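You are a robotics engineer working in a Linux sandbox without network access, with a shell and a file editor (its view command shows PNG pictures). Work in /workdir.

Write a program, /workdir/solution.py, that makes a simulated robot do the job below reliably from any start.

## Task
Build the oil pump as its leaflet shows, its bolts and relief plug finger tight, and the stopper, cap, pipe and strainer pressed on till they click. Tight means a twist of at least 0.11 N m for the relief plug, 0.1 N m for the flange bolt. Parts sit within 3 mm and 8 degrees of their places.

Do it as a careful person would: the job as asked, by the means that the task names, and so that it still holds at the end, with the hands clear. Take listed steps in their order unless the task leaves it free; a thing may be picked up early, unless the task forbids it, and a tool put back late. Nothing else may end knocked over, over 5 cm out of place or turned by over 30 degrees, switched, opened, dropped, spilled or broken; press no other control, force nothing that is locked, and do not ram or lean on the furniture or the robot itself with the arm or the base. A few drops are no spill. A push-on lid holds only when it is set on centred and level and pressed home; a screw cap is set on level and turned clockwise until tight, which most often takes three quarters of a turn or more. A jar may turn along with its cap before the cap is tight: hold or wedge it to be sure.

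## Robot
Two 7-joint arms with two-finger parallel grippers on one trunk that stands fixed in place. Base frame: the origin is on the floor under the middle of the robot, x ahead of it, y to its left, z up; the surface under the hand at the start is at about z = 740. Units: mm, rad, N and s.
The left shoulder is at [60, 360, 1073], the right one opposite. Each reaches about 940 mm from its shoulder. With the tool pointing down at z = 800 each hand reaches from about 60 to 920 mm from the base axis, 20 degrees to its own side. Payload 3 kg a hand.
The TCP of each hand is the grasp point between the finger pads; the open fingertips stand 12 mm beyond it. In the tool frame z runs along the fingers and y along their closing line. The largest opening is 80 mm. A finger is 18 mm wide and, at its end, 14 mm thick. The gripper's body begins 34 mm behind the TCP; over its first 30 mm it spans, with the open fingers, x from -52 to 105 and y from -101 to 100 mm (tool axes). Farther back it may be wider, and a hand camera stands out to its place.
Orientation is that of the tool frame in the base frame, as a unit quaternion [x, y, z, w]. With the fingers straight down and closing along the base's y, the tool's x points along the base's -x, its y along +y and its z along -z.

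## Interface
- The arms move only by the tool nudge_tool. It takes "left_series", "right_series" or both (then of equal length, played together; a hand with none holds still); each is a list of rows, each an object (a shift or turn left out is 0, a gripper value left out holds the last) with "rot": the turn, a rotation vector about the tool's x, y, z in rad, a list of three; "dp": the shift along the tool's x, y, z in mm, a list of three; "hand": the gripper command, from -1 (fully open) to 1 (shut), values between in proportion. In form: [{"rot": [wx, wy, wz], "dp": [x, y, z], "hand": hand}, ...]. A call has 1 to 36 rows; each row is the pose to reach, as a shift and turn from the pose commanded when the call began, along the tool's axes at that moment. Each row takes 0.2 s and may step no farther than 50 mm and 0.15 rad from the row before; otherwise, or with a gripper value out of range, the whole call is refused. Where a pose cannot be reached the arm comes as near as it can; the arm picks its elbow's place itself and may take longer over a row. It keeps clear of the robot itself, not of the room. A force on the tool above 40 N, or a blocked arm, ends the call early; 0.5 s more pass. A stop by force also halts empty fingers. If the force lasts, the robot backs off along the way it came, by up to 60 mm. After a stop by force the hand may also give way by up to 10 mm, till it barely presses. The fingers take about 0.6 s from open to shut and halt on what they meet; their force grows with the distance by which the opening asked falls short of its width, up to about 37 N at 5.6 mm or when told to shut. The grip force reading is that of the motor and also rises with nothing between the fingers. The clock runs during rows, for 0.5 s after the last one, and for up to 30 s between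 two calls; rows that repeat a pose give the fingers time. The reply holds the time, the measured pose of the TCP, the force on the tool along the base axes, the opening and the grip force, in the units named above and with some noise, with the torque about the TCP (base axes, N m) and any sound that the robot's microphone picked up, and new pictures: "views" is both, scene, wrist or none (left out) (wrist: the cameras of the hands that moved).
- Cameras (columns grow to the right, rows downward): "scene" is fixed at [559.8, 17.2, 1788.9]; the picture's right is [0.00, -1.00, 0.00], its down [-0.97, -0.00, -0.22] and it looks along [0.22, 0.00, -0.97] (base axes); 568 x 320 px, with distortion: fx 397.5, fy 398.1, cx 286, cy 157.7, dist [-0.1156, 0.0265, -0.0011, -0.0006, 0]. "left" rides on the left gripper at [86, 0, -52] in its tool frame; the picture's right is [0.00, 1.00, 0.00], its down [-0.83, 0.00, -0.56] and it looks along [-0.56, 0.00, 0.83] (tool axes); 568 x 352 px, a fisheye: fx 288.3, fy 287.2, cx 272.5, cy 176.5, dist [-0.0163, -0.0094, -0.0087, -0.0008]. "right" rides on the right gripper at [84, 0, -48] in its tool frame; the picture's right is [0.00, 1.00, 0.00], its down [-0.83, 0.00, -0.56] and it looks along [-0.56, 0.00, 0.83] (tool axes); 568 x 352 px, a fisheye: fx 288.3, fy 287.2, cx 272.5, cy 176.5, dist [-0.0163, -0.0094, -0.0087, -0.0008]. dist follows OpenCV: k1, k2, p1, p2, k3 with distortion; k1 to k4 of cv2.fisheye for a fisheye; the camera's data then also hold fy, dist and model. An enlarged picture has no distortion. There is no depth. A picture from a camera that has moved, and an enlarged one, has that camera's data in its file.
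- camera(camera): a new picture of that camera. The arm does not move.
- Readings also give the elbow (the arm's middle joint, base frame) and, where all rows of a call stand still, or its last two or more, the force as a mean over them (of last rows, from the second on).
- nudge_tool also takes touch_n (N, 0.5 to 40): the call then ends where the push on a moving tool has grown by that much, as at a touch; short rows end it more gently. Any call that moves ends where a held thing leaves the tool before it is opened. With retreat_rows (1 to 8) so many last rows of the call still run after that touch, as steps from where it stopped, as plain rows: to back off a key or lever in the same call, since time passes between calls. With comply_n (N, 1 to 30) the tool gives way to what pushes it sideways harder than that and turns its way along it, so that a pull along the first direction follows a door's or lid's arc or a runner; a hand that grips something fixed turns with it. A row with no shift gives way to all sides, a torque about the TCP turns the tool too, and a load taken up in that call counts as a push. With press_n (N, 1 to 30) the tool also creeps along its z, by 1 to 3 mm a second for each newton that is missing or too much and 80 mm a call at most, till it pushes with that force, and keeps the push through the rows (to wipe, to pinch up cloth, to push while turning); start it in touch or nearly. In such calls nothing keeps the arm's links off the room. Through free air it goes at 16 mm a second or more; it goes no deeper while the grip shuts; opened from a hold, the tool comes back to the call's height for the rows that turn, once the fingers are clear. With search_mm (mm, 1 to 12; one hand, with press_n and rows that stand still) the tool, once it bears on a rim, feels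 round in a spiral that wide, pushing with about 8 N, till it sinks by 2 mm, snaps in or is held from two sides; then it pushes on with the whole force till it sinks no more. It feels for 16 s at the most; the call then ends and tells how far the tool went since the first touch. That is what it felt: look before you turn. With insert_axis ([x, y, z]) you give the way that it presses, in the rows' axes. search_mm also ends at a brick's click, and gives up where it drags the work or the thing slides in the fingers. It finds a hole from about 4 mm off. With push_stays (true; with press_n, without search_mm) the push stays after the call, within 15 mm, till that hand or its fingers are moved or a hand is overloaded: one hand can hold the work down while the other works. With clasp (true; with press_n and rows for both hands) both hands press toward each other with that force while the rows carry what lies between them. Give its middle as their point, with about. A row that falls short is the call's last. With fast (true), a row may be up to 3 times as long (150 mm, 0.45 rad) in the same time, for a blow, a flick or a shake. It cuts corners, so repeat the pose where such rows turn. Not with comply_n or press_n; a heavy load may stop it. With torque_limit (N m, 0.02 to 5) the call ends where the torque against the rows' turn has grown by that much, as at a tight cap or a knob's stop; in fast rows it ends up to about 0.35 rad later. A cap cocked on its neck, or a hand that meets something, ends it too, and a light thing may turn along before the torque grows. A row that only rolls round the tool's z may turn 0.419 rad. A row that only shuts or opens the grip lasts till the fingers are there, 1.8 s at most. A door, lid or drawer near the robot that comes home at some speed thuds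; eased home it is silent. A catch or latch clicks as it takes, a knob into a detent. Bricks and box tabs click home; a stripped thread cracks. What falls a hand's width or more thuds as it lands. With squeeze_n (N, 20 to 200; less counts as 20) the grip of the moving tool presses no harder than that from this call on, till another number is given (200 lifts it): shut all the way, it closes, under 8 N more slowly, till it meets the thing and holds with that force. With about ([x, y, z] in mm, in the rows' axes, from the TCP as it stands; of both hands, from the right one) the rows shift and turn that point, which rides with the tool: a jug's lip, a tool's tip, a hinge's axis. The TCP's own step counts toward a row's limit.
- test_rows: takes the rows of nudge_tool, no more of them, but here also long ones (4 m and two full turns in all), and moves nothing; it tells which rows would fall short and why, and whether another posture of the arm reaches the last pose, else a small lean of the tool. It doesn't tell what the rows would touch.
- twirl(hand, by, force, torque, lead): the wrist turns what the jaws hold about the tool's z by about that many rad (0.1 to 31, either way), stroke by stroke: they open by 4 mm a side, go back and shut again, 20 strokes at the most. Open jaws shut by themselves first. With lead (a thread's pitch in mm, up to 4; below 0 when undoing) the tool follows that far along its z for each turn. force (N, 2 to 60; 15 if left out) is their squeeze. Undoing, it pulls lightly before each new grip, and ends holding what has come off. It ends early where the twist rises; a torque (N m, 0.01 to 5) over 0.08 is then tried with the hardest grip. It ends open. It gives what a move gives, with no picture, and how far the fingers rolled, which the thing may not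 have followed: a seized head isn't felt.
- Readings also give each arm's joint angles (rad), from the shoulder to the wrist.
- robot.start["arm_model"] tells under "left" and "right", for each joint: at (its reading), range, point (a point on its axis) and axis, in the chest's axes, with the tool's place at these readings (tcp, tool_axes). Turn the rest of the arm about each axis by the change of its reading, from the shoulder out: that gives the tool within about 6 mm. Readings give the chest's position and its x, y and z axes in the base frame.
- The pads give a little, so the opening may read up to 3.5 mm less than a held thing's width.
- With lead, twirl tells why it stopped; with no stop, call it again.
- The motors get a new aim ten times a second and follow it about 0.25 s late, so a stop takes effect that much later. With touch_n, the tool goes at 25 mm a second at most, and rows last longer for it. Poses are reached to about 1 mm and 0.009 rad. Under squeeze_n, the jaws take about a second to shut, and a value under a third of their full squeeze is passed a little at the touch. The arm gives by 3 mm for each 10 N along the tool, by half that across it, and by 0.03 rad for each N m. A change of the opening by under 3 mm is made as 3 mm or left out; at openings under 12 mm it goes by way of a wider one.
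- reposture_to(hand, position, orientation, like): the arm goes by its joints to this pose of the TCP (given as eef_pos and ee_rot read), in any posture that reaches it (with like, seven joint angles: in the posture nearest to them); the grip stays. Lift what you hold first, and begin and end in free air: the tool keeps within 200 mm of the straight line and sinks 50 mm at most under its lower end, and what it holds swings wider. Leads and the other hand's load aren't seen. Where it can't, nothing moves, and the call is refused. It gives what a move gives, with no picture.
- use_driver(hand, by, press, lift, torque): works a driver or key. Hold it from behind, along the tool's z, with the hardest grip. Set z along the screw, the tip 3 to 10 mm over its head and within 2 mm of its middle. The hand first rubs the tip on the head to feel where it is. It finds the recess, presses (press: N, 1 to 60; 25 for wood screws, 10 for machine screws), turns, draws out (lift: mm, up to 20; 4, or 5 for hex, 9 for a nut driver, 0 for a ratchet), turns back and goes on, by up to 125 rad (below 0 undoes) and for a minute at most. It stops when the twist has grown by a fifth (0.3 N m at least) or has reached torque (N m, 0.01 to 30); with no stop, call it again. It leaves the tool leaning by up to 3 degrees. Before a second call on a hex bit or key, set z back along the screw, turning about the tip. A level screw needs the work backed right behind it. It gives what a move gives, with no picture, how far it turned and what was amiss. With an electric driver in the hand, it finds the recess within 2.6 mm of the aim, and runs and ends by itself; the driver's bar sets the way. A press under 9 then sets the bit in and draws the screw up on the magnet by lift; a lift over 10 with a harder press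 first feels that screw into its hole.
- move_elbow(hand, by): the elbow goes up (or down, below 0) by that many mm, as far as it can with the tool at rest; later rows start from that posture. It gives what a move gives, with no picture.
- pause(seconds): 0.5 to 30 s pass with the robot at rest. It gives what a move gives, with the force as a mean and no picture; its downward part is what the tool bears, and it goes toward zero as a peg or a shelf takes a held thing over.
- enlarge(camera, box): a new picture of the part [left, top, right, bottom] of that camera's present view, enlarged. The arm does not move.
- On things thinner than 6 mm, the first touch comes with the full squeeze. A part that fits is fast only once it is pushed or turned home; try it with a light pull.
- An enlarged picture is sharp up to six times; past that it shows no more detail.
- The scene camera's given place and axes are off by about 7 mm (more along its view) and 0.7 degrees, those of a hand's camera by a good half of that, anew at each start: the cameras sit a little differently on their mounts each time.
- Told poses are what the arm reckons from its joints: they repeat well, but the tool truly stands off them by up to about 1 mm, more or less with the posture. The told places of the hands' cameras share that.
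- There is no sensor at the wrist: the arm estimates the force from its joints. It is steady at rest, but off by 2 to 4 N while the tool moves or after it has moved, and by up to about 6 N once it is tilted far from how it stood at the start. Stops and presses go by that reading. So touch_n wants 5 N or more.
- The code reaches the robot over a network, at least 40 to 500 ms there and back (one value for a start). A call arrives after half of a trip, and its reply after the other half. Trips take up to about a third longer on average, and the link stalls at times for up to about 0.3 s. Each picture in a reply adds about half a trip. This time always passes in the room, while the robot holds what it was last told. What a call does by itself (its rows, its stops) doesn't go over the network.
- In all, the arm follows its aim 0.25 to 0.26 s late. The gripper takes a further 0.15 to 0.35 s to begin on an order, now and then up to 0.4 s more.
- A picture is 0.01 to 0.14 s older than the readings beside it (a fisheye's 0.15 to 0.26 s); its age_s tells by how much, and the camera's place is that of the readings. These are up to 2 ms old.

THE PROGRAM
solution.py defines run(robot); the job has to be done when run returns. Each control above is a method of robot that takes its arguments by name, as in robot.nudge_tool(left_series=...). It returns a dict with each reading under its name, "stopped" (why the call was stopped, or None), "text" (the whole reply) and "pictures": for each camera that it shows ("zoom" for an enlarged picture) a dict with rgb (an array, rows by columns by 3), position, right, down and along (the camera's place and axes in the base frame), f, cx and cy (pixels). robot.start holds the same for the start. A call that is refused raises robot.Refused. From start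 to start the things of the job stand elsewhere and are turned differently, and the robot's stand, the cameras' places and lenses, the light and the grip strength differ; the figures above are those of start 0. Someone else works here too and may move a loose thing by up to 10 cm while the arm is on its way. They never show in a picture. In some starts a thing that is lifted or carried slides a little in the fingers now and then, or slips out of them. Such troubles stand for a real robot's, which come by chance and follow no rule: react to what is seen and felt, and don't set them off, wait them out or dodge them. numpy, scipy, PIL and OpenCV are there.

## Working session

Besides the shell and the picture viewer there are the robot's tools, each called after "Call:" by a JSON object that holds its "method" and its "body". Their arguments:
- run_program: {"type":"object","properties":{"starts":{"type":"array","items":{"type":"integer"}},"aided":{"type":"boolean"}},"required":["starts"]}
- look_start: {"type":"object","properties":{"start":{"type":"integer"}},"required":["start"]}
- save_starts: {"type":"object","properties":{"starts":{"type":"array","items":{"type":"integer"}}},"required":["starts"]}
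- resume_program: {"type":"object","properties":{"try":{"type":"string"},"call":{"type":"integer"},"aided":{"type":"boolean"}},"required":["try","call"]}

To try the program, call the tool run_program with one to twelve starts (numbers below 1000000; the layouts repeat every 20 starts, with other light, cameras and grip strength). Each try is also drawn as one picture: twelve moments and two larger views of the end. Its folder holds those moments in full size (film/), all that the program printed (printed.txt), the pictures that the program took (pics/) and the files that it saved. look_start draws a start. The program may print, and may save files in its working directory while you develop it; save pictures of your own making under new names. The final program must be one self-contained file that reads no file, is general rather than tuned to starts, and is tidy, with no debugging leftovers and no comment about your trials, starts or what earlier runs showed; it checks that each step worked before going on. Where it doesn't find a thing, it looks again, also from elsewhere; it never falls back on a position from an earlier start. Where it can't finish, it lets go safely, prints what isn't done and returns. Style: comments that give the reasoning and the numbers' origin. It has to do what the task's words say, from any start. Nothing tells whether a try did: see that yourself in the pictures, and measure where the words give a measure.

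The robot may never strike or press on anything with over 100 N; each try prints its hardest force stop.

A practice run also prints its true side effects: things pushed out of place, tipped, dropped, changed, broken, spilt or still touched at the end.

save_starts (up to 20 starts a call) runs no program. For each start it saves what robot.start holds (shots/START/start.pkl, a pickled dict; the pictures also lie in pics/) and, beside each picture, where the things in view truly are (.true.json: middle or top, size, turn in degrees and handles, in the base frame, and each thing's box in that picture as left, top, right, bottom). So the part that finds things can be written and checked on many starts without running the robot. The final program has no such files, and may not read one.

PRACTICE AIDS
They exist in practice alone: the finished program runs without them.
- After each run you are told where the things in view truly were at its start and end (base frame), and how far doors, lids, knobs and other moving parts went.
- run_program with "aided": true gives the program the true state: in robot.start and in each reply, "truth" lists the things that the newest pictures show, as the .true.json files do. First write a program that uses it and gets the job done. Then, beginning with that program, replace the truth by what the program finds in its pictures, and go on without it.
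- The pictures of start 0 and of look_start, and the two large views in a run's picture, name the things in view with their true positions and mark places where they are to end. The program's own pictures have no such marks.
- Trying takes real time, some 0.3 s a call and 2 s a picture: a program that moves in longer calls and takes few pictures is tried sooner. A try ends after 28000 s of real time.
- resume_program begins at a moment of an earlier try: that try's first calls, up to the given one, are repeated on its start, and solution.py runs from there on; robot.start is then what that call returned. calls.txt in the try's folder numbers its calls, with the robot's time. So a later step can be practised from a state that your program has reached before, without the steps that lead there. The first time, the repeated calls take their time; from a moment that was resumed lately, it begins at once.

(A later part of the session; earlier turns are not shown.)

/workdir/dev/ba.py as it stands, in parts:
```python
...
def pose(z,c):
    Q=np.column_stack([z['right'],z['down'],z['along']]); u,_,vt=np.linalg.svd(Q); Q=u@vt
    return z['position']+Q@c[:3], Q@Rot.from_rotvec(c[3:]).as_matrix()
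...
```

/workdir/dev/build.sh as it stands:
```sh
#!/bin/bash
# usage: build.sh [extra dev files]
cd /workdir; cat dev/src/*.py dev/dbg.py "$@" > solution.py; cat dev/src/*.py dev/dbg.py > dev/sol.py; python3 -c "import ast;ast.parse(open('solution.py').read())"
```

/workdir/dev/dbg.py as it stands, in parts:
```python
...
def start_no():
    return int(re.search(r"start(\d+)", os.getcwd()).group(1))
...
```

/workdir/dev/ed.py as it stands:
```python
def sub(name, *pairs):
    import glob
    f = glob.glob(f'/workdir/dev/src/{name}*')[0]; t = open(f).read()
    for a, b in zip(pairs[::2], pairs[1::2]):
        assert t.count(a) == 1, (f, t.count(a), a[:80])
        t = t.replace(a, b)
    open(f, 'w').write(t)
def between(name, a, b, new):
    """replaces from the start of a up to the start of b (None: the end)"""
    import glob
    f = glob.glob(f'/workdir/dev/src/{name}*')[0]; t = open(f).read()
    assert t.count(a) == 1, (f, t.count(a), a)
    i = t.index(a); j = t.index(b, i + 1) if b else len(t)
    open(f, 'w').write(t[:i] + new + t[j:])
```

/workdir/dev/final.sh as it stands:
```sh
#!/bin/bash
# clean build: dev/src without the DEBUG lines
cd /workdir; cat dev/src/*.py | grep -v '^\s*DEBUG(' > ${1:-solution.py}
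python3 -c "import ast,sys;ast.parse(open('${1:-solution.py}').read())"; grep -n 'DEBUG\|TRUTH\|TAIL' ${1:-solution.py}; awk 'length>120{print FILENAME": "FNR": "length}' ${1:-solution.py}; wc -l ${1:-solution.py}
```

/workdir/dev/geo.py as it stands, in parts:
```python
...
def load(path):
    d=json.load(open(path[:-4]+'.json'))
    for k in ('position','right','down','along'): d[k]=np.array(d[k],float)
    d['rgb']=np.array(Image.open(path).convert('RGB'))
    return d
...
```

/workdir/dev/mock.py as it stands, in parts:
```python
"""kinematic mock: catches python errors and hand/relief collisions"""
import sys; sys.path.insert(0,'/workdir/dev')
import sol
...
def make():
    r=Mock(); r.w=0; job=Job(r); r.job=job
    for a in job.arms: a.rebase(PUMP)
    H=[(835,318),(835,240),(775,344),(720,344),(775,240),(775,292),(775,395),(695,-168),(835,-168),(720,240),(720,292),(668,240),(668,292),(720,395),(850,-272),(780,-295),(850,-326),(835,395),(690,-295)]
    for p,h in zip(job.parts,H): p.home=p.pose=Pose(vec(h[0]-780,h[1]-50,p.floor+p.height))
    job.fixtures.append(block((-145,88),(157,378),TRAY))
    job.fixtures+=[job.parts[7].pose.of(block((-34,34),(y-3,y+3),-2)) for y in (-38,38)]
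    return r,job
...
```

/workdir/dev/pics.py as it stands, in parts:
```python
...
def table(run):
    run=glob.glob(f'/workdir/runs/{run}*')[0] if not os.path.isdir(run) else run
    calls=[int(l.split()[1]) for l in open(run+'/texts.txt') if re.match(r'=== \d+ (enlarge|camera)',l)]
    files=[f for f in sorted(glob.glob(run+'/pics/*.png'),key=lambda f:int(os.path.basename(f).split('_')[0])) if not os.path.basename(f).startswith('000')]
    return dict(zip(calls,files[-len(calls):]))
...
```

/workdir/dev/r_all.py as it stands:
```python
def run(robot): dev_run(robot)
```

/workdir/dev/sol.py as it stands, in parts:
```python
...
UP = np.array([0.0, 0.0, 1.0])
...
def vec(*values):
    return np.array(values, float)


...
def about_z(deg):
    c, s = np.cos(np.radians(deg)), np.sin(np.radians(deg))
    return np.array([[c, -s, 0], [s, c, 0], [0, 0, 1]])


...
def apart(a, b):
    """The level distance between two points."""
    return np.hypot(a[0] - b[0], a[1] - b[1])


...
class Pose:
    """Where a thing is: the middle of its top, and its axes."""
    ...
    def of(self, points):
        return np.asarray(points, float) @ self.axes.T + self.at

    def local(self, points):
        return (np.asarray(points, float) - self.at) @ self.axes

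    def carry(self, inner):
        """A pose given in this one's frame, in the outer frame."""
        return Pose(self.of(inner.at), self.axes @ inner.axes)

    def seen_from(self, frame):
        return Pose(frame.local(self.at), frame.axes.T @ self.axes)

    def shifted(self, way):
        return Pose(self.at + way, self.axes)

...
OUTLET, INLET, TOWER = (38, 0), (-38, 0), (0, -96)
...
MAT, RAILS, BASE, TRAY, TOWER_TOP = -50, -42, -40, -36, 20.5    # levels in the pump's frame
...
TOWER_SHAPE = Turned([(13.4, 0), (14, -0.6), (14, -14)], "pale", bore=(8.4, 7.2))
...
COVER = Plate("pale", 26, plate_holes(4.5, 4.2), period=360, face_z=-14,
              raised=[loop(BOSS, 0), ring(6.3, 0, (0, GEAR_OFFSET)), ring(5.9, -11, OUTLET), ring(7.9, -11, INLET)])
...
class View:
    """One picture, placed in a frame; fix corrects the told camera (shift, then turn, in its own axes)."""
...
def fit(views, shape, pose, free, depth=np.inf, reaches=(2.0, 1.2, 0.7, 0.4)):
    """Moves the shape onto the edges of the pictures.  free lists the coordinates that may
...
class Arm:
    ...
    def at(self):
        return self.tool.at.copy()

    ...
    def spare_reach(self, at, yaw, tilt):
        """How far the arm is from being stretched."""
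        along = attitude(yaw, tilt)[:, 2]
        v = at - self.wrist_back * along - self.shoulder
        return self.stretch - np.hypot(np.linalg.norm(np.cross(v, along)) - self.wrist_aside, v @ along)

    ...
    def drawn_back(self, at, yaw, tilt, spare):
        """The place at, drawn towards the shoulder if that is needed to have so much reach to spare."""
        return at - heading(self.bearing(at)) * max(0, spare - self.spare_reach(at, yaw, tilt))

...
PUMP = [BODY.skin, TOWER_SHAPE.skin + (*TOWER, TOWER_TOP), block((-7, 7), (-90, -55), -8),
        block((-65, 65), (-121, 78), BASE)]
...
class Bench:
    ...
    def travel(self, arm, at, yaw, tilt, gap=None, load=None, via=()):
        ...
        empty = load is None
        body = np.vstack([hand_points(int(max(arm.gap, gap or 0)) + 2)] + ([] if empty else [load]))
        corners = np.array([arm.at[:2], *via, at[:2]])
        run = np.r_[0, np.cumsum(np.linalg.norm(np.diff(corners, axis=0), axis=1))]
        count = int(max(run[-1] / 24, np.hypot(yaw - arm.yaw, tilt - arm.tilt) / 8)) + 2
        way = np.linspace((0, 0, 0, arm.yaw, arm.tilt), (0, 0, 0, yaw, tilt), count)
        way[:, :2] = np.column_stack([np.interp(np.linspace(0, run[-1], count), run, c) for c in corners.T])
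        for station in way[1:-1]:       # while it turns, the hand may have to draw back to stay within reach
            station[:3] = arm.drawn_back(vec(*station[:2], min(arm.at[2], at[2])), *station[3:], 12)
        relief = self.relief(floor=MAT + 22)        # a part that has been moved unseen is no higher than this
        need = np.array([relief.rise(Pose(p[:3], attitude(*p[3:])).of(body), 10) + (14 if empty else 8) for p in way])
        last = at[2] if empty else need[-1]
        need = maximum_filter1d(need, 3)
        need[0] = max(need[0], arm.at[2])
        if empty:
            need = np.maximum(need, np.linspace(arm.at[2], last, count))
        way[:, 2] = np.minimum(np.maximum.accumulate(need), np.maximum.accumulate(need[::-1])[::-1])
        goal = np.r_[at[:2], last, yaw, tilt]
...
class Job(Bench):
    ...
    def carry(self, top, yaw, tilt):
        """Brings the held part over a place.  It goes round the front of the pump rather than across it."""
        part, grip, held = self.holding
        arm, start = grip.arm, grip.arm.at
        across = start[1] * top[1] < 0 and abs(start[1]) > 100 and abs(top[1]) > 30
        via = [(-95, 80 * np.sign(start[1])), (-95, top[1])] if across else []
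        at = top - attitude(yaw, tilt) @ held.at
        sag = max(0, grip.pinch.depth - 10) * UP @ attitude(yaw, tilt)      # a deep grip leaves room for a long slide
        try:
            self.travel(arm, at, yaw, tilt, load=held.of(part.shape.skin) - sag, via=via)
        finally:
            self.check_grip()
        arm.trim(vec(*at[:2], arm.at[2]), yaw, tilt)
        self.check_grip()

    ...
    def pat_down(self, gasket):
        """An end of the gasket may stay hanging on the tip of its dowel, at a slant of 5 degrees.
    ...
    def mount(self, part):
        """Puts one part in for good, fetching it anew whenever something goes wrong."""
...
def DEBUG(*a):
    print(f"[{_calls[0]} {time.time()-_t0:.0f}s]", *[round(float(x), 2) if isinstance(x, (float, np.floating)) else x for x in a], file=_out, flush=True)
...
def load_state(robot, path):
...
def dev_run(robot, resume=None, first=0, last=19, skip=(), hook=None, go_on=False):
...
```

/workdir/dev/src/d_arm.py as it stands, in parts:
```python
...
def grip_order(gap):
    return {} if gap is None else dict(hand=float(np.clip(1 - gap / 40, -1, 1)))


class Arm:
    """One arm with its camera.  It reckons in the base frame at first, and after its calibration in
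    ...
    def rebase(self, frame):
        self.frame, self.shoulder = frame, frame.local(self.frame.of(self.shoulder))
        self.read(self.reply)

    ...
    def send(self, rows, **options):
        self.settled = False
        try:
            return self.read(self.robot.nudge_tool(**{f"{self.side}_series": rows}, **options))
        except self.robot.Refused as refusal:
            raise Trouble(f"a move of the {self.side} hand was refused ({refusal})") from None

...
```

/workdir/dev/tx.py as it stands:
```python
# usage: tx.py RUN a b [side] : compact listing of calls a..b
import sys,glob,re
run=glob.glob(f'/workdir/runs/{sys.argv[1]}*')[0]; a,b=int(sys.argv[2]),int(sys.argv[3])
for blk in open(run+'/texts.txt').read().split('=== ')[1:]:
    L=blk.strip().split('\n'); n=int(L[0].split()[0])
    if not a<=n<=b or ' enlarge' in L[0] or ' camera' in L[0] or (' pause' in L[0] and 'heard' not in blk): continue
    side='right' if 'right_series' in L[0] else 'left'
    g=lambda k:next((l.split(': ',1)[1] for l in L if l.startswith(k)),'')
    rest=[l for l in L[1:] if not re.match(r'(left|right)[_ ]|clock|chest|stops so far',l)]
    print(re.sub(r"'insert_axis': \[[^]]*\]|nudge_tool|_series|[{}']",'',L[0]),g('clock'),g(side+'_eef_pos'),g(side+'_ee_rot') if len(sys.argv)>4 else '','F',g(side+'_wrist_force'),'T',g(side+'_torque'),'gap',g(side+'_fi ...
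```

```bash
cd /workdir/dev; cat > /tmp/e2.py <<'E'
import sys; sys.path.insert(0,'/workdir/dev')
from ed import *
sub('g_bench','''            station[:3] = arm.drawn_back(vec(*station[:2], min(arm.at[2], at[2])), *station[3:], 12)
''','''            station[:2] = arm.drawn_back(vec(*station[:2], min(arm.at[2], at[2])), *station[3:], 12)[:2]
''')
E
python3 /tmp/e2.py; cd ..; dev/build.sh dev/r_all.py; python3 dev/mock.py 2>&1 | grep -- '->' | cut -c1-100 | tr '\n' ' '
cat > dev/views.py <<'E'
import sys,json; sys.path.insert(0,'/workdir/dev')
from sol import *
from pics import table
from PIL import Image
def view(run, call, job):
    f=table(run)[call]; p=json.load(open(f[:-4]+'.json')); p['rgb']=np.array(Image.open(f).convert('RGB'))
    line=[l for l in open(f'/workdir/runs/{run}/texts.txt') if l.startswith(f'=== {call} ')][0]
    arm=job.arms['right' in line]
    return View(p,arm.fix,arm.frame)
E
cat > /tmp/t2.py <<'E'
import sys; sys.path.insert(0,'/workdir/dev')
from views import *
import glob
tower=Pose(vec(*TOWER,TOWER_TOP))
for run in ['027_start%d'%k for k in (112,116,117,118,119,120)]:
    job=load_state(None,f'runs/{run}/state_0.pkl')
    calls=[int(l[1:].split()[0]) for l in open(f'runs/{run}/out.txt') if '  pump ' in l]
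    print(run, [round(a.spare_reach(vec(-75,275*a.outward,150),0,0)) for a in job.arms])
    for c in calls[:7]:
        v=view(run,c,job)
        print('  ',c,[round(float(fit([v],TOWER_SHAPE,tower.shifted(vec(*d,0)),(0,1))[0]),2) for d in ((0,0),(10,0),(-10,0),(0,10),(0,-10),(7,7),(-20,0),(0,30))])
E
python3 /tmp/t2.py
```

```text
   -> 11 21 []    -> 20 39 []    -> 37 64 []    -> 54 89 []    -> 68 114 []    -> 81 140 []    -> 112 191 []    -> 121 208 []    -> 133 230 []    -> 161 268 [(148, 'hand', 1.5, array([-30.,  48.,  38.]), 60), (148, 'hand', 9.5, array([-30.,  4    -> 191 314 []    -> 219 352 []    -> 246 390 []    -> 264 417 []    -> 278 440 []    -> 288 459 []    -> 307 491 []    -> 323 518 []    -> 345 551 [] 027_start112 [155, 142]
   285 [0.66, 0.06, 0.07, 0.2, 0.07, 0.08, 0.1, 0.07]
   351 [0.45, 0.08, 0.08, 0.03, 0.08, 0.06, 0.09, 0.14]
   363 [0.49, 0.13, 0.05, 0.11, 0.19, 0.1, 0.13, 0.11]
   373 [0.49, 0.08, 0.06, 0.12, 0.2, 0.13, 0.08, 0.11]
   383 [0.49, 0.09, 0.05, 0.15, 0.2, 0.11, 0.11, 0.13]
   393 [0.51, 0.1, 0.1, 0.14, 0.18, 0.1, 0.08, 0.1]
   403 [0.46, 0.1, 0.06, 0.15, 0.12, 0.13, 0.1, 0.12]
027_start116 [154, 141]
   92 [0.67, 0.09, 0.02, 0.16, 0.13, 0.08, 0.1, 0.06]
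   131 [0.68, 0.1, 0.02, 0.11, 0.1, 0.15, 0.12, 0.06]
   231 [0.65, 0.15, 0.04, 0.11, 0.12, 0.07, 0.06, 0.07]
   421 [0.39, 0.08, 0.04, 0.15, 0.12, 0.15, 0.07, 0.04]
   456 [0.43, 0.08, 0.02, 0.16, 0.12, 0.11, 0.07, 0.1]
   490 [0.43, 0.07, 0.05, 0.16, 0.15, 0.1, 0.07, 0.08]
   524 [0.4, 0.1, 0.05, 0.14, 0.15, 0.08, 0.11, 0.09]
027_start117 [154, 143]
   92 [0.6, 0.13, 0.12, 0.16, 0.1, 0.07, 0.1, 0.12]
   146 [0.62, 0.14, 0.05, 0.15, 0.1, 0.05, 0.1, 0.08]
   185 [0.57, 0.15, 0.14, 0.16, 0.12, 0.05, 0.11, 0.05]
   428 [0.46, 0.14, 0.09, 0.04, 0.11, 0.08, 0.14, 0.17]
   462 [0.48, 0.1, 0.12, 0.04, 0.07, 0.05, 0.14, 0.14]
   519 [0.49, 0.12, 0.11, 0.05, 0.11, 0.06, 0.13, 0.15]
027_start118 [154, 142]
   92 [0.63, 0.13, 0.04, 0.1, 0.16, 0.06, 0.08, 0.06]
   144 [0.63, 0.1, 0.1, 0.13, 0.13, 0.06, 0.08, 0.09]
   216 [0.6, 0.13, 0.03, 0.15, 0.11, 0.05, 0.07, 0.11]
   408 [0.43, 0.11, 0.08, 0.02, 0.08, 0.04, 0.12, 0.11]
   426 [0.48, 0.08, 0.05, 0.16, 0.13, 0.09, 0.12, 0.08]
   463 [0.41, 0.12, 0.1, 0.07, 0.07, 0.05, 0.1, 0.12]
   525 [0.47, 0.08, 0.1, 0.17, 0.13, 0.12, 0.08, 0.07]
027_start119 [155, 143]
   92 [0.73, 0.13, 0.1, 0.11, 0.1, 0.06, 0.1, 0.06]
   134 [0.67, 0.15, 0.05, 0.12, 0.1, 0.07, 0.11, 0.07]
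   221 [0.69, 0.13, 0.13, 0.1, 0.1, 0.08, 0.11, 0.06]
   275 [0.71, 0.12, 0.15, 0.11, 0.1, 0.07, 0.1, 0.06]
   483 [0.24, 0.06, 0.05, 0.03, 0.09, 0.1, 0.06, 0.13]
   518 [0.25, 0.1, 0.06, 0.06, 0.1, 0.05, 0.07, 0.15]
   549 [0.24, 0.08, 0.08, 0.06, 0.09, 0.06, 0.05, 0.14]
027_start120 [155, 142]
   92 [0.57, 0.06, 0.08, 0.1, 0.13, 0.14, 0.1, 0.13]
   135 [0.58, 0.15, 0.1, 0.09, 0.12, 0.05, 0.08, 0.12]
   272 [0.6, 0.06, 0.1, 0.07, 0.13, 0.06, 0.07, 0.12]
   459 [0.32, 0.08, 0.09, 0.02, 0.06, 0.05, 0.13, 0.1]
   490 [0.32, 0.07, 0.12, 0.03, 0.07, 0.06, 0.07, 0.1]
   518 [0.33, 0.06, 0.11, 0.01, 0.07, 0.05, 0.1, 0.13]
   552 [0.31, 0.08, 0.1, 0.02, 0.07, 0.05, 0.11, 0.14]
```

```bash
cd /workdir/dev; cat > /tmp/e3.py <<'E'
import sys; sys.path.insert(0,'/workdir/dev')
from ed import *
between('g_bench','''        moved, tower = Pose(vec(*seen.at[:2], 0)''',None,
'''        if share < 0.45 or abs(seen.at[2] - seat[2]) > 2:
            return
        moved, tower = Pose(vec(*seen.at[:2], 0), about_z(seen.yaw)), Pose(vec(*TOWER, TOWER_TOP))
        stayed, went = (fit([view], TOWER_SHAPE, pose, (0, 1))[0] for pose in (tower, moved.carry(tower)))
        if apart(seen.at, seat) > 10 and stayed > max(went, 0.2):       # chance edges reach a share of 0.2
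            raise RuntimeError(f"the {lid.name} has come off the pump again")
        DEBUG("  PUMP MOVED", share, moved.at, moved.yaw, stayed, went)
        for arm in self.arms:
            arm.rebase(arm.frame.carry(moved))
        self.fixtures = [moved.local(points) for points in self.fixtures]
        for part in self.parts:
            if not part.entered:
                part.home, part.pose = (pose and pose.seen_from(moved) for pose in (part.home, part.pose))


''')
E
python3 /tmp/e3.py; cd ..; cat > dev/r_28.py <<'E'
def run(robot):
    def hook(job):
        Job.tighten = lambda self, part: None
        g = job.parts[7]; g.pose = None
        DEBUG("PAT", job.pat_down(g))
    dev_run(robot, resume="/workdir/runs/027_start112/state_7.pkl", first=7, last=9, hook=hook)
E
dev/build.sh dev/r_28.py
```

```text
(no output)
```

Call:
{"method": "resume_program", "body": {"try": "027_start112", "call": 348, "aided": true}}

```text
start 112: the program ran to its end; ended at 596 s after 81 calls; force stops 0; side effects: none; picture: runs/028_start112/film.png
truly, at the start (base frame, mm): long shafted gear middle [835.0, 239.0, 802.0], turned -90.0 degrees; short shafted gear middle [835.0, 317.0, 782.0], turned -90.0 degrees; dowel pin middle [775.0, 344.0, 770.0], turned -90.0 degrees; dowel pin middle [720.0, 344.0, 770.0], turned -90.0 degrees; relief plunger middle [775.0, 240.0, 771.0], turned -90.0 degrees; relief spring middle [775.0, 292.0, 771.0], turned -90.0 degrees; pump gasket middle [695.0, -168.0, 761.0], turned -90.0 degrees; pump cover middle [835.0, -168.0, 765.0], turned -90.0 degrees; shaft collar middle [850.0, -272.0, 757.0], turned -90.0 degrees; drive sprocket middle [780.0, -295.0, 757.0], turned -90.0 degrees; relief plug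 middle [775.0, 395.0, 770.0], turned -90.0 degrees; flange bolt middle [720.0, 240.0, 773.0], turned -90.0 degrees; flange bolt middle [720.0, 292.0, 773.0], turned -90.0 degrees; flange bolt middle [668.0, 240.0, 773.0], turned -90.0 degrees; flange bolt middle [668.0, 292.0, 773.0], turned -90.0 degrees; outlet stopper middle [720.0, 395.0, 768.0], turned -90.0 degrees
truly, at the end (base frame, mm): long shafted gear middle [781.0, 67.0, 816.0], turned -95.0 degrees; short shafted gear middle [780.0, 31.0, 796.0], turned -89.0 degrees; dowel pin middle [780.0, -1.0, 803.0], turned -143.0 degrees; dowel pin middle [781.0, 101.0, 803.0], turned -175.0 degrees; relief plunger middle [780.0, -46.0, 781.0], turned -101.0 degrees; relief spring middle [780.0, -46.0, 803.0], turned -106.0 degrees; pump gasket middle [781.0, 50.0, 803.0], turned -90.0 degrees; pump cover middle [781.0, 50.0, 817.0], turned -90.0 degrees; shaft collar middle [850.0, -272.0, 757.0], turned -90.0 degrees; drive sprocket middle [780.0, -295.0, 757.0], turned -90.0 degrees; relief plug middle [780.0, -46.0, 832.0], turned -138.0 degrees; flange bolt middle [720.0, 240.0, 773.0], turned -90.0 degrees; flange bolt middle [720.0, 292.0, 773.0], turned -90.0 degrees; flange bolt middle [668.0, 240.0, 773.0], turned -90.0 degrees; flange bolt middle [668.0, 292.0, 773.0], turned -90.0 degrees; outlet stopper middle [720.0, 395.0, 768.0], turned -90.0 degrees
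Trying again: the cover slipped out of the fingers.
```

```bash
cd /workdir; cut -c1-170 runs/028_start112/out.txt
```

```text
[328 472s]   hanging 0.64 [0.  0.  7.7] 5.46 88.53 -0.2
[328 473s]   press right 50 6 [ -0.2 -50.8  12.5] 36.59
[333 476s]     push [0. 0. 0.] [0. 0. 0.]
[334 477s]     push [-0.7 -0.2 -1.5] [ 0.6 -0.   1.8]
[335 480s]     push [-0.8 -0.2 -3.8] [-0.4  0.5  0.5]
[336 482s]     push [-0.7 -0.1 -5.5] [ 0.3 -0.5  0.9]
[337 483s]     push [-0.6 -0.2 -7.5] [-1.5 -1.1  0.6]
[338 483s]     push [-0.2 -0.2 -8.8] [ 0.4 -1.3  1. ]
[339 484s]     push [ -0.5  -0.2 -11.5] [-0.6 -1.9  0.5]
[340 486s]     push [ -1.2  -0.6 -11.8] [-1.4 -0.9  2.8]
[341 490s]     push [ -0.7  -0.6 -11.9] [-3.  -2.1  5.8]
[342 494s]     push [ -0.8  -0.6 -11.9] [-4.4 -3.   8.7]
[343 500s]   pressed [-0.5 -1.   0. ] [-0.8 -1.9  3.3] False
[346 504s]   gauge gasket 0.43 0.77 1.99 0.52 0.06 T[ 0.8 -0.2 -0.3] 0 -90.0
[346 504s] PAT True
[347 505s] state 8
[347 505s] cover plan 0 right 0.55 15 [0.  0.  2.9] 11.0 60 True [ 0.  0. 28.] -0.0 15.0
[350 509s]   glance 0.72 [1.5 0.5 0. ]
[353 511s]   glance 0.6 [2.1 0.5 0. ]
[353 511s]   both 0.73 [1.1 0.5 0.4] -0.53 T[-0.1  0.6 -0.1] 0 -90.0
[354 512s]   lower 8 False [ 0.   0.1 -0.9] [-0.8  0.4  1.7] 68.9
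[355 524s]   grip [-0.1  0.  -1. ] 59.4 [-0.3 -1.7  2.5]
[356 530s] LOST the cover slipped out of the fingers [  54.2 -218.7   -2.5]
[361 535s]   pump 0.73 [ 0.7 -0.4  2.2] -0.0
[381 582s]   examined 0.63 [  55.4 -218.9  -23.9] 0.8 0.72 [  54.3 -218.1  -23.9] 0.0 -115.24 True T[ 0.4  0.8 -0.4] 0 -90.0
[381 582s] cover plan 0 right -0.4 15 [0.  0.  2.9] 11.0 60 True [ 0.  0. 28.] -0.0 15.0
[384 586s]   glance 0.73 [0.1 0.3 0. ]
[387 589s]   glance 0.58 [1.1 0.2 0. ]
[387 589s]   both 0.7 [-0.3  0.1  0.5] 0.07 T[ 0.5  0.4 -0.4] 0 -90.0
[388 590s]   lower 8 False [-0.2 -0.   0.2] [-0.8  0.   0.2] 69.1
[389 597s]   grip [-0.1 -0.   0.2] 59.4 [ 0.   1.  -0.2]
[396 610s]   in hand 0.35 -0.36 59.4 T[-0.   0.4 -0.6] 0 -90.0
[397 635s]   lower 8 True [ 0.2 -0.1 16. ] [-1.3 -1.1 -3.1] 59.4
[398 652s]   lower 14 False [0.2 0.6 7.5] [-3.5 -2.4  5.9] 59.4
[399 686s]   searched 27.63 [-0.  -0.3] [ 0.8 -0.5 -3.6] stopped in row 4 : it sank and bears again, or is held from two sides
[399 686s]   set in 27.63 [-0.  -0.3] [ 0.8 -0.5 -3.6] 59.4
[403 700s]   gauge cover 0.58 0.69 28.16 -0.18 0.0 T[ 0.8  0.8 -0.5] 0 -90.0
[404 700s] state 9
[404 700s] END
```

```bash
cd /workdir; python3 dev/tx.py 028_start112 354 358 | cut -c1-330; python3 dev/tx.py 028_start112 388 391 | cut -c1-330; python3 dev/tx.py 027_start118 419 422 | cut -c1-330; grep -A22 "=== 355 \|=== 389 " runs/028_start112/texts.txt | grep "right_grip\|clock"; grep -h "Trying" runs/024_*/printed.txt | sort | uniq -c; grep -H "LOST" runs/022_start{57,59,60,61,62,63}/out.txt runs/027_start11[234]/out.txt | grep -v "out of reach" | cut -c1-150
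```

```text
354  right: 5, touch_n: 8 506.4 [835.1, -168.5, 779.8]  F [-0.8, 0.4, 1.7] T [0.03, -0.03, 0.25] gap 68.9 
355  right: 2, squeeze_n: 200 508.4 [835.0, -168.6, 779.7]  F [-0.3, -1.7, 2.5] T [0.14, 0.15, 0.22] gap 59.4 
356  right: 3 509.9 [834.6, -169.1, 800.8]  F [-1.1, -0.8, 0.7] T [0.17, -0.15, 0.13] gap 39.4 stopped in row 3 (right hand): the held thing left the tool; the commanded pose is now the measured one
357  right: 4 511.4 [834.2, -169.2, 929.4]  F [0.1, -0.5, -1.2] T [0.14, -0.06, -0.02] gap 0.0 
358  right: 7 513.4 [620.1, -299.8, 960.5]  F [-0.5, -0.4, -1.0] T [0.26, 0.14, 0.11] gap 79.9 
388  right: 5, touch_n: 8 568.9 [834.3, -168.4, 781.0]  F [-0.8, 0.0, 0.2] T [0.14, -0.07, 0.15] gap 69.1 
389  right: 2, squeeze_n: 200 570.3 [834.4, -168.4, 781.0]  F [0.0, 1.0, -0.2] T [-0.06, -0.22, 0.17] gap 59.4 
390  right: 3 571.5 [834.4, -168.4, 800.0]  F [-0.2, -0.4, -4.7] T [0.21, 0.01, -0.18] gap 59.4 
391  left: 1 572.4 [619.9, 300.3, 959.8]  F [0.7, 0.4, -0.9] T [0.15, -0.01, 0.16] gap 79.9 
419  right: 5, touch_n: 8 925.1 [835.4, -168.5, 781.5]  F [-0.6, 0.0, 0.0] T [-0.17, -0.19, -0.05] gap 69.5 
420  right: 2, squeeze_n: 200 927.1 [835.3, -168.8, 781.3]  F [0.2, -0.8, -1.1] T [-0.02, -0.19, -0.01] gap 59.3 
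421  right: 3 928.6 [835.3, -168.4, 800.8]  F [-1.1, -0.2, -0.7] T [0.06, -0.21, -0.1] gap 45.8 stopped in row 3 (right hand): the held thing left the tool; the commanded pose is now the measured one
422  right: 4 930.3 [834.7, -168.3, 929.0]  F [1.0, -0.4, -2.1] T [0.05, -0.04, -0.14] gap 0.0 
clock: 508.4
right_grip_force: 33.0
clock: 570.3
right_grip_force: 32.3
      1 Trying again: the cap has been moved.
      1 Trying again: the cap slipped out of the fingers.
      1 Trying again: the cover had to be laid down for a better grip.
      1 Trying again: the cover slipped out of the fingers.
      1 Trying again: the dowel 2 doesn't go home.
      1 Trying again: the flange bolt 4 slipped out of the fingers.
      1 Trying again: the gasket slipped out of the fingers.
      2 Trying again: the pipe has been moved.
      1 Trying again: the pipe slipped out of the fingers.
      1 Trying again: the pipe won't go in.
      2 Trying again: the short gear slipped out of the fingers.
      2 Trying again: the stopper had to be laid down for a better grip.
      1 Trying again: the stopper slipped out of the fingers.
runs/022_start57/out.txt:[406 1087s] LOST the cover slipped out of the fingers [  44.8 -183.3   64.6]
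runs/022_start61/out.txt:[1116 4880s] LOST the collar has been moved [  67.3 -320.6  -40. ]
runs/022_start62/out.txt:[131 386s] LOST the dowel 1 slipped out of the fingers [-17.5 265.7   8.8]
runs/022_start62/out.txt:[1163 4421s] LOST the cap slipped out of the fingers [  69.  -376.1  -15.3]
runs/027_start112/out.txt:[282 612s] LOST the relief plug slipped out of the fingers [-36.9 253.4  16.1]
runs/027_start112/out.txt:[348 768s] LOST the gasket isn't in its seat [0.  0.  2.2]
runs/027_start114/out.txt:[328 735s] LOST the cover slipped out of the fingers [  56.  -218.2   -3.4]
```

```bash
cd /workdir; for f in runs/02[237]*/out.txt; do grep -q "INJECT cover" $f && { echo $f $(grep "INJECT cover" $f | cut -d']' -f2-) ; sed -n '/INJECT cover/,$p' $f | grep -m1 examined | cut -c1-150; sed -n '/INJECT cover/,$p' $f | grep -m1 "FAILED cover\|state 9"; }; done
cd dev; cat > /tmp/e4.py <<'E'
import sys; sys.path.insert(0,'/workdir/dev')
from ed import *
sub('h_job','''        via = [(-95, 80 * np.sign(start[1])), (-95, top[1])] if across else []
''','''        via = [(-95, 80 * np.sign(start[1])), (-95, top[1])] if across else []
        if part.shape is COVER and start[1] < -150 < top[1]:        # 104 by 120 mm, it needs a wider berth
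            via = [(-95, -205), (-135, -160), (-135, top[1])]
''')
E
python3 /tmp/e4.py; cd ..; cat >> dev/dbg.py <<'E'
def inject_at(job, name, where):
    """drops the named part once, at the first row whose place satisfies where"""
    todo = [name]; send = Arm.send
    def my_send(self, rows, **o):
        if todo and job.holding and job.holding[1].arm is self and job.holding[0].name == name and len(rows) > 4:
            ks = [k for k, r in enumerate(rows) if "dp" in r and where(self.tool.of(r["dp"]))]
            if ks:
                k = ks[0]; todo.clear(); p = self.tool.of(rows[k]["dp"])
                rows = [dict(r, **(grip_order(min(80, self.gap + 9)) if i >= k else {})) for i, r in enumerate((rows + rows[-1:] * 3)[:k + 3])]
                send(self, rows, **o)
                DEBUG("INJECT", name, p, self.at)
                send(self, [dict(dp=(UP * 25 @ self.tool.axes).tolist())]); send(self, [grip_order(0)] * 2)
                return dict(self.reply, stopped="injected")
        return send(self, rows, **o)
    Arm.send = my_send
E
cat > dev/r_29.py <<'E'
def run(robot):
    n = start_no() - 82
    x = [-115, -115, -95, -95, -72, -72, -72, -50, -50, -50, -28, -28][n]
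    def hook(job):
        Job.tighten = lambda self, part: None
        inject_at(job, "cover", lambda p: p[1] > -25 and p[0] > x)
        search = Job.search
        def short(self, part, near):
            for k, s in enumerate(search(self, part, near)):
                yield s
                if k > 5: return
        Job.search = short
    dev_run(robot, skip=[2, 3, 4, 5, 6], last=9, hook=hook)
E
dev/build.sh dev/r_29.py; cat > /tmp/t3.py <<'E'
import sys; sys.path.insert(0,'/workdir/dev')
from mock import *
sol.DEBUG=lambda *a:None
r,job=make(); f=Arm.follow
def follow(self,st,*a,**k):
    if job.holding and job.holding[0].name=='cover' and len(st)>4: print(np.array(st)[:,:3].round())
    return f(self,st,*a,**k)
Arm.follow=follow
for p in job.parts[:9]: job.mount(p)
print(r.hits)
E
python3 /tmp/t3.py | tr '\n' ' '
```

```text
runs/022_start66/out.txt INJECT cover 5 16 [ 27.5 -108.6 56.6]
[986 2939s]   examined 0.22 [ 33.9  -4.9 -25.6] 4.82 0.06 [ 38.8  17.5 -44.5] 8.15 6.32 False T[  -1.8 -128.2   67.7] 51 -90.0
[1076 3335s] FAILED cover Traceback (most recent call last):
runs/022_start69/out.txt INJECT cover 2 16 [ 49.5 -196.5 66.1]
[340 945s]   examined 0.74 [  50.4 -197.5  -23.6] 0.42 0.76 [  50.4 -196.6  -23.8] 0.0 16.96 True T[-0.3 -1.2  1.6] 0 -90.0
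[359 1015s] state 9
runs/023_start72/out.txt INJECT cover 10 16 [ 5.5 -21.3 97. ]
[605 2165s]   examined 0.24 [-29.4  61.8  87.6] 10.74 0.11 [-31.   98.7  64.2] 11.91 -138.44 True T[ 197.4 -160.4  -98.8] 176 -80.0
[736 3033s] FAILED cover Traceback (most recent call last):
runs/023_start74/out.txt INJECT cover 8 16 [ 15.7 -66.1 98.1]
[591 2771s]   examined 0.22 [ 52.7   8.7 -10.5] 6.78 0.11 [41.2  2.1  1.8] 8.67 -60.33 True T[ 14.6 -95.9   8.9] 51 -108.0
[715 3545s] FAILED cover Traceback (most recent call last):
runs/023_start76/out.txt INJECT cover 15 16 [ 2.1 0.1 97.2]
[658 2341s]   examined 0.76 [ 2.3 -2.8 76.5] 9.11 0.79 [ 1.7 -2.8 76.5] 9.34 -62.57 True T[-0.  -0.  -0.1] 9 -91.0
[685 2870s] state 9
runs/023_start80/out.txt INJECT cover 1 16 [ 50.7 -203.2 46. ]
runs/023_start81/out.txt INJECT cover 4 16 [ 37. -153.1 77.8]
runs/027_start115/out.txt INJECT cover 10 16 [ 6.4 -22.7 97.5]
[1349 9515s]   examined 0.45 [  5.8 -21.9  25. ] 0.0 0.1 [52.3  2.4 41.6] 22.54 163.86 True T[  90.7 -100.3  -70.1] 159 -118.0
[1483 9843s] FAILED cover Traceback (most recent call last):
runs/027_start116/out.txt INJECT cover 14 16 [-0.7 0.3 96.6]
[606 2481s]   examined 0.65 [-0.1 -4.6 74.8] 9.61 0.75 [-0.1 -3.3 75.7] 9.45 -96.95 True T[-0.8 -0.2 -0.6] 9 -90.0
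[643 2800s] state 9
runs/027_start117/out.txt INJECT cover 3 16 [ 44.8 -174.7 78.6]
[537 3009s]   examined 0.82 [  51.2 -195.9  -23.8] 0.48 0.8 [  50.1 -195.6  -23.9] 0.0 -146.05 True T[ 1.2  0.8 -0.1] 0 -90.0
[555 3091s] state 9
runs/027_start118/out.txt INJECT cover 14 15 [-0.4 -0.5 99.6]
[486 2438s]   examined 0.77 [ 0.4 -3.1 74.8] 7.16 0.8 [ 0.1 -2.6 75. ] 7.41 -89.7 True T[-0.2 -0.   0.7] 7 -91.0
[1209 4543s] FAILED cover Traceback (most recent call last):
runs/027_start119/out.txt INJECT cover 11 15 [ 0.1 -0.1 97.5]
[711 3426s]   examined 0.45 [ 0.1 -0.3 25. ] 0.0 0.12 [-31.7  -2.6  -5.6] 32.47 169.25 False T[ 95.9 -18.9  12.7] 47 -94.0
[865 3903s] FAILED cover Traceback (most recent call last):
runs/027_start120/out.txt INJECT cover 1 16 [ 49.6 -203.8 47.5]
[627 2963s]   examined 0.62 [  54.5 -219.7  -23.6] 0.17 0.58 [  53.9 -218.9  -23.5] 0.0 -143.52 True T[-0.   0.3 -0.4] 0 -90.0
[647 3080s] state 9
[[  55. -218.   15.]  [  55. -218.   15.]  [  32. -216.   15.]  [   9. -214.   15.]  [ -14. -212.   15.]  [ -37. -210.   15.]  [ -60. -208.   15.]  [ -82. -206.   15.]  [-102. -197.   15.]  [-117. -180.   15.]  [-132. -163.   15.]  [-135. -141.   15.]  [-135. -118.   15.]  [-135.  -95.   15.]  [-135.  -72.   15.]  [-135.  -49.   15.]  [-135.  -26.   15.]  [-135.   -3.   15.]  [-115.    0.   40.]  [ -92.    0.   40.]  [ -69.    0.   98.]  [ -46.    0.   98.]  [ -23.    0.   98.]  [  -0.    0.   98.]  [  -0.    0.   98.]  [  -0.    0.   98.]] [] 
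```

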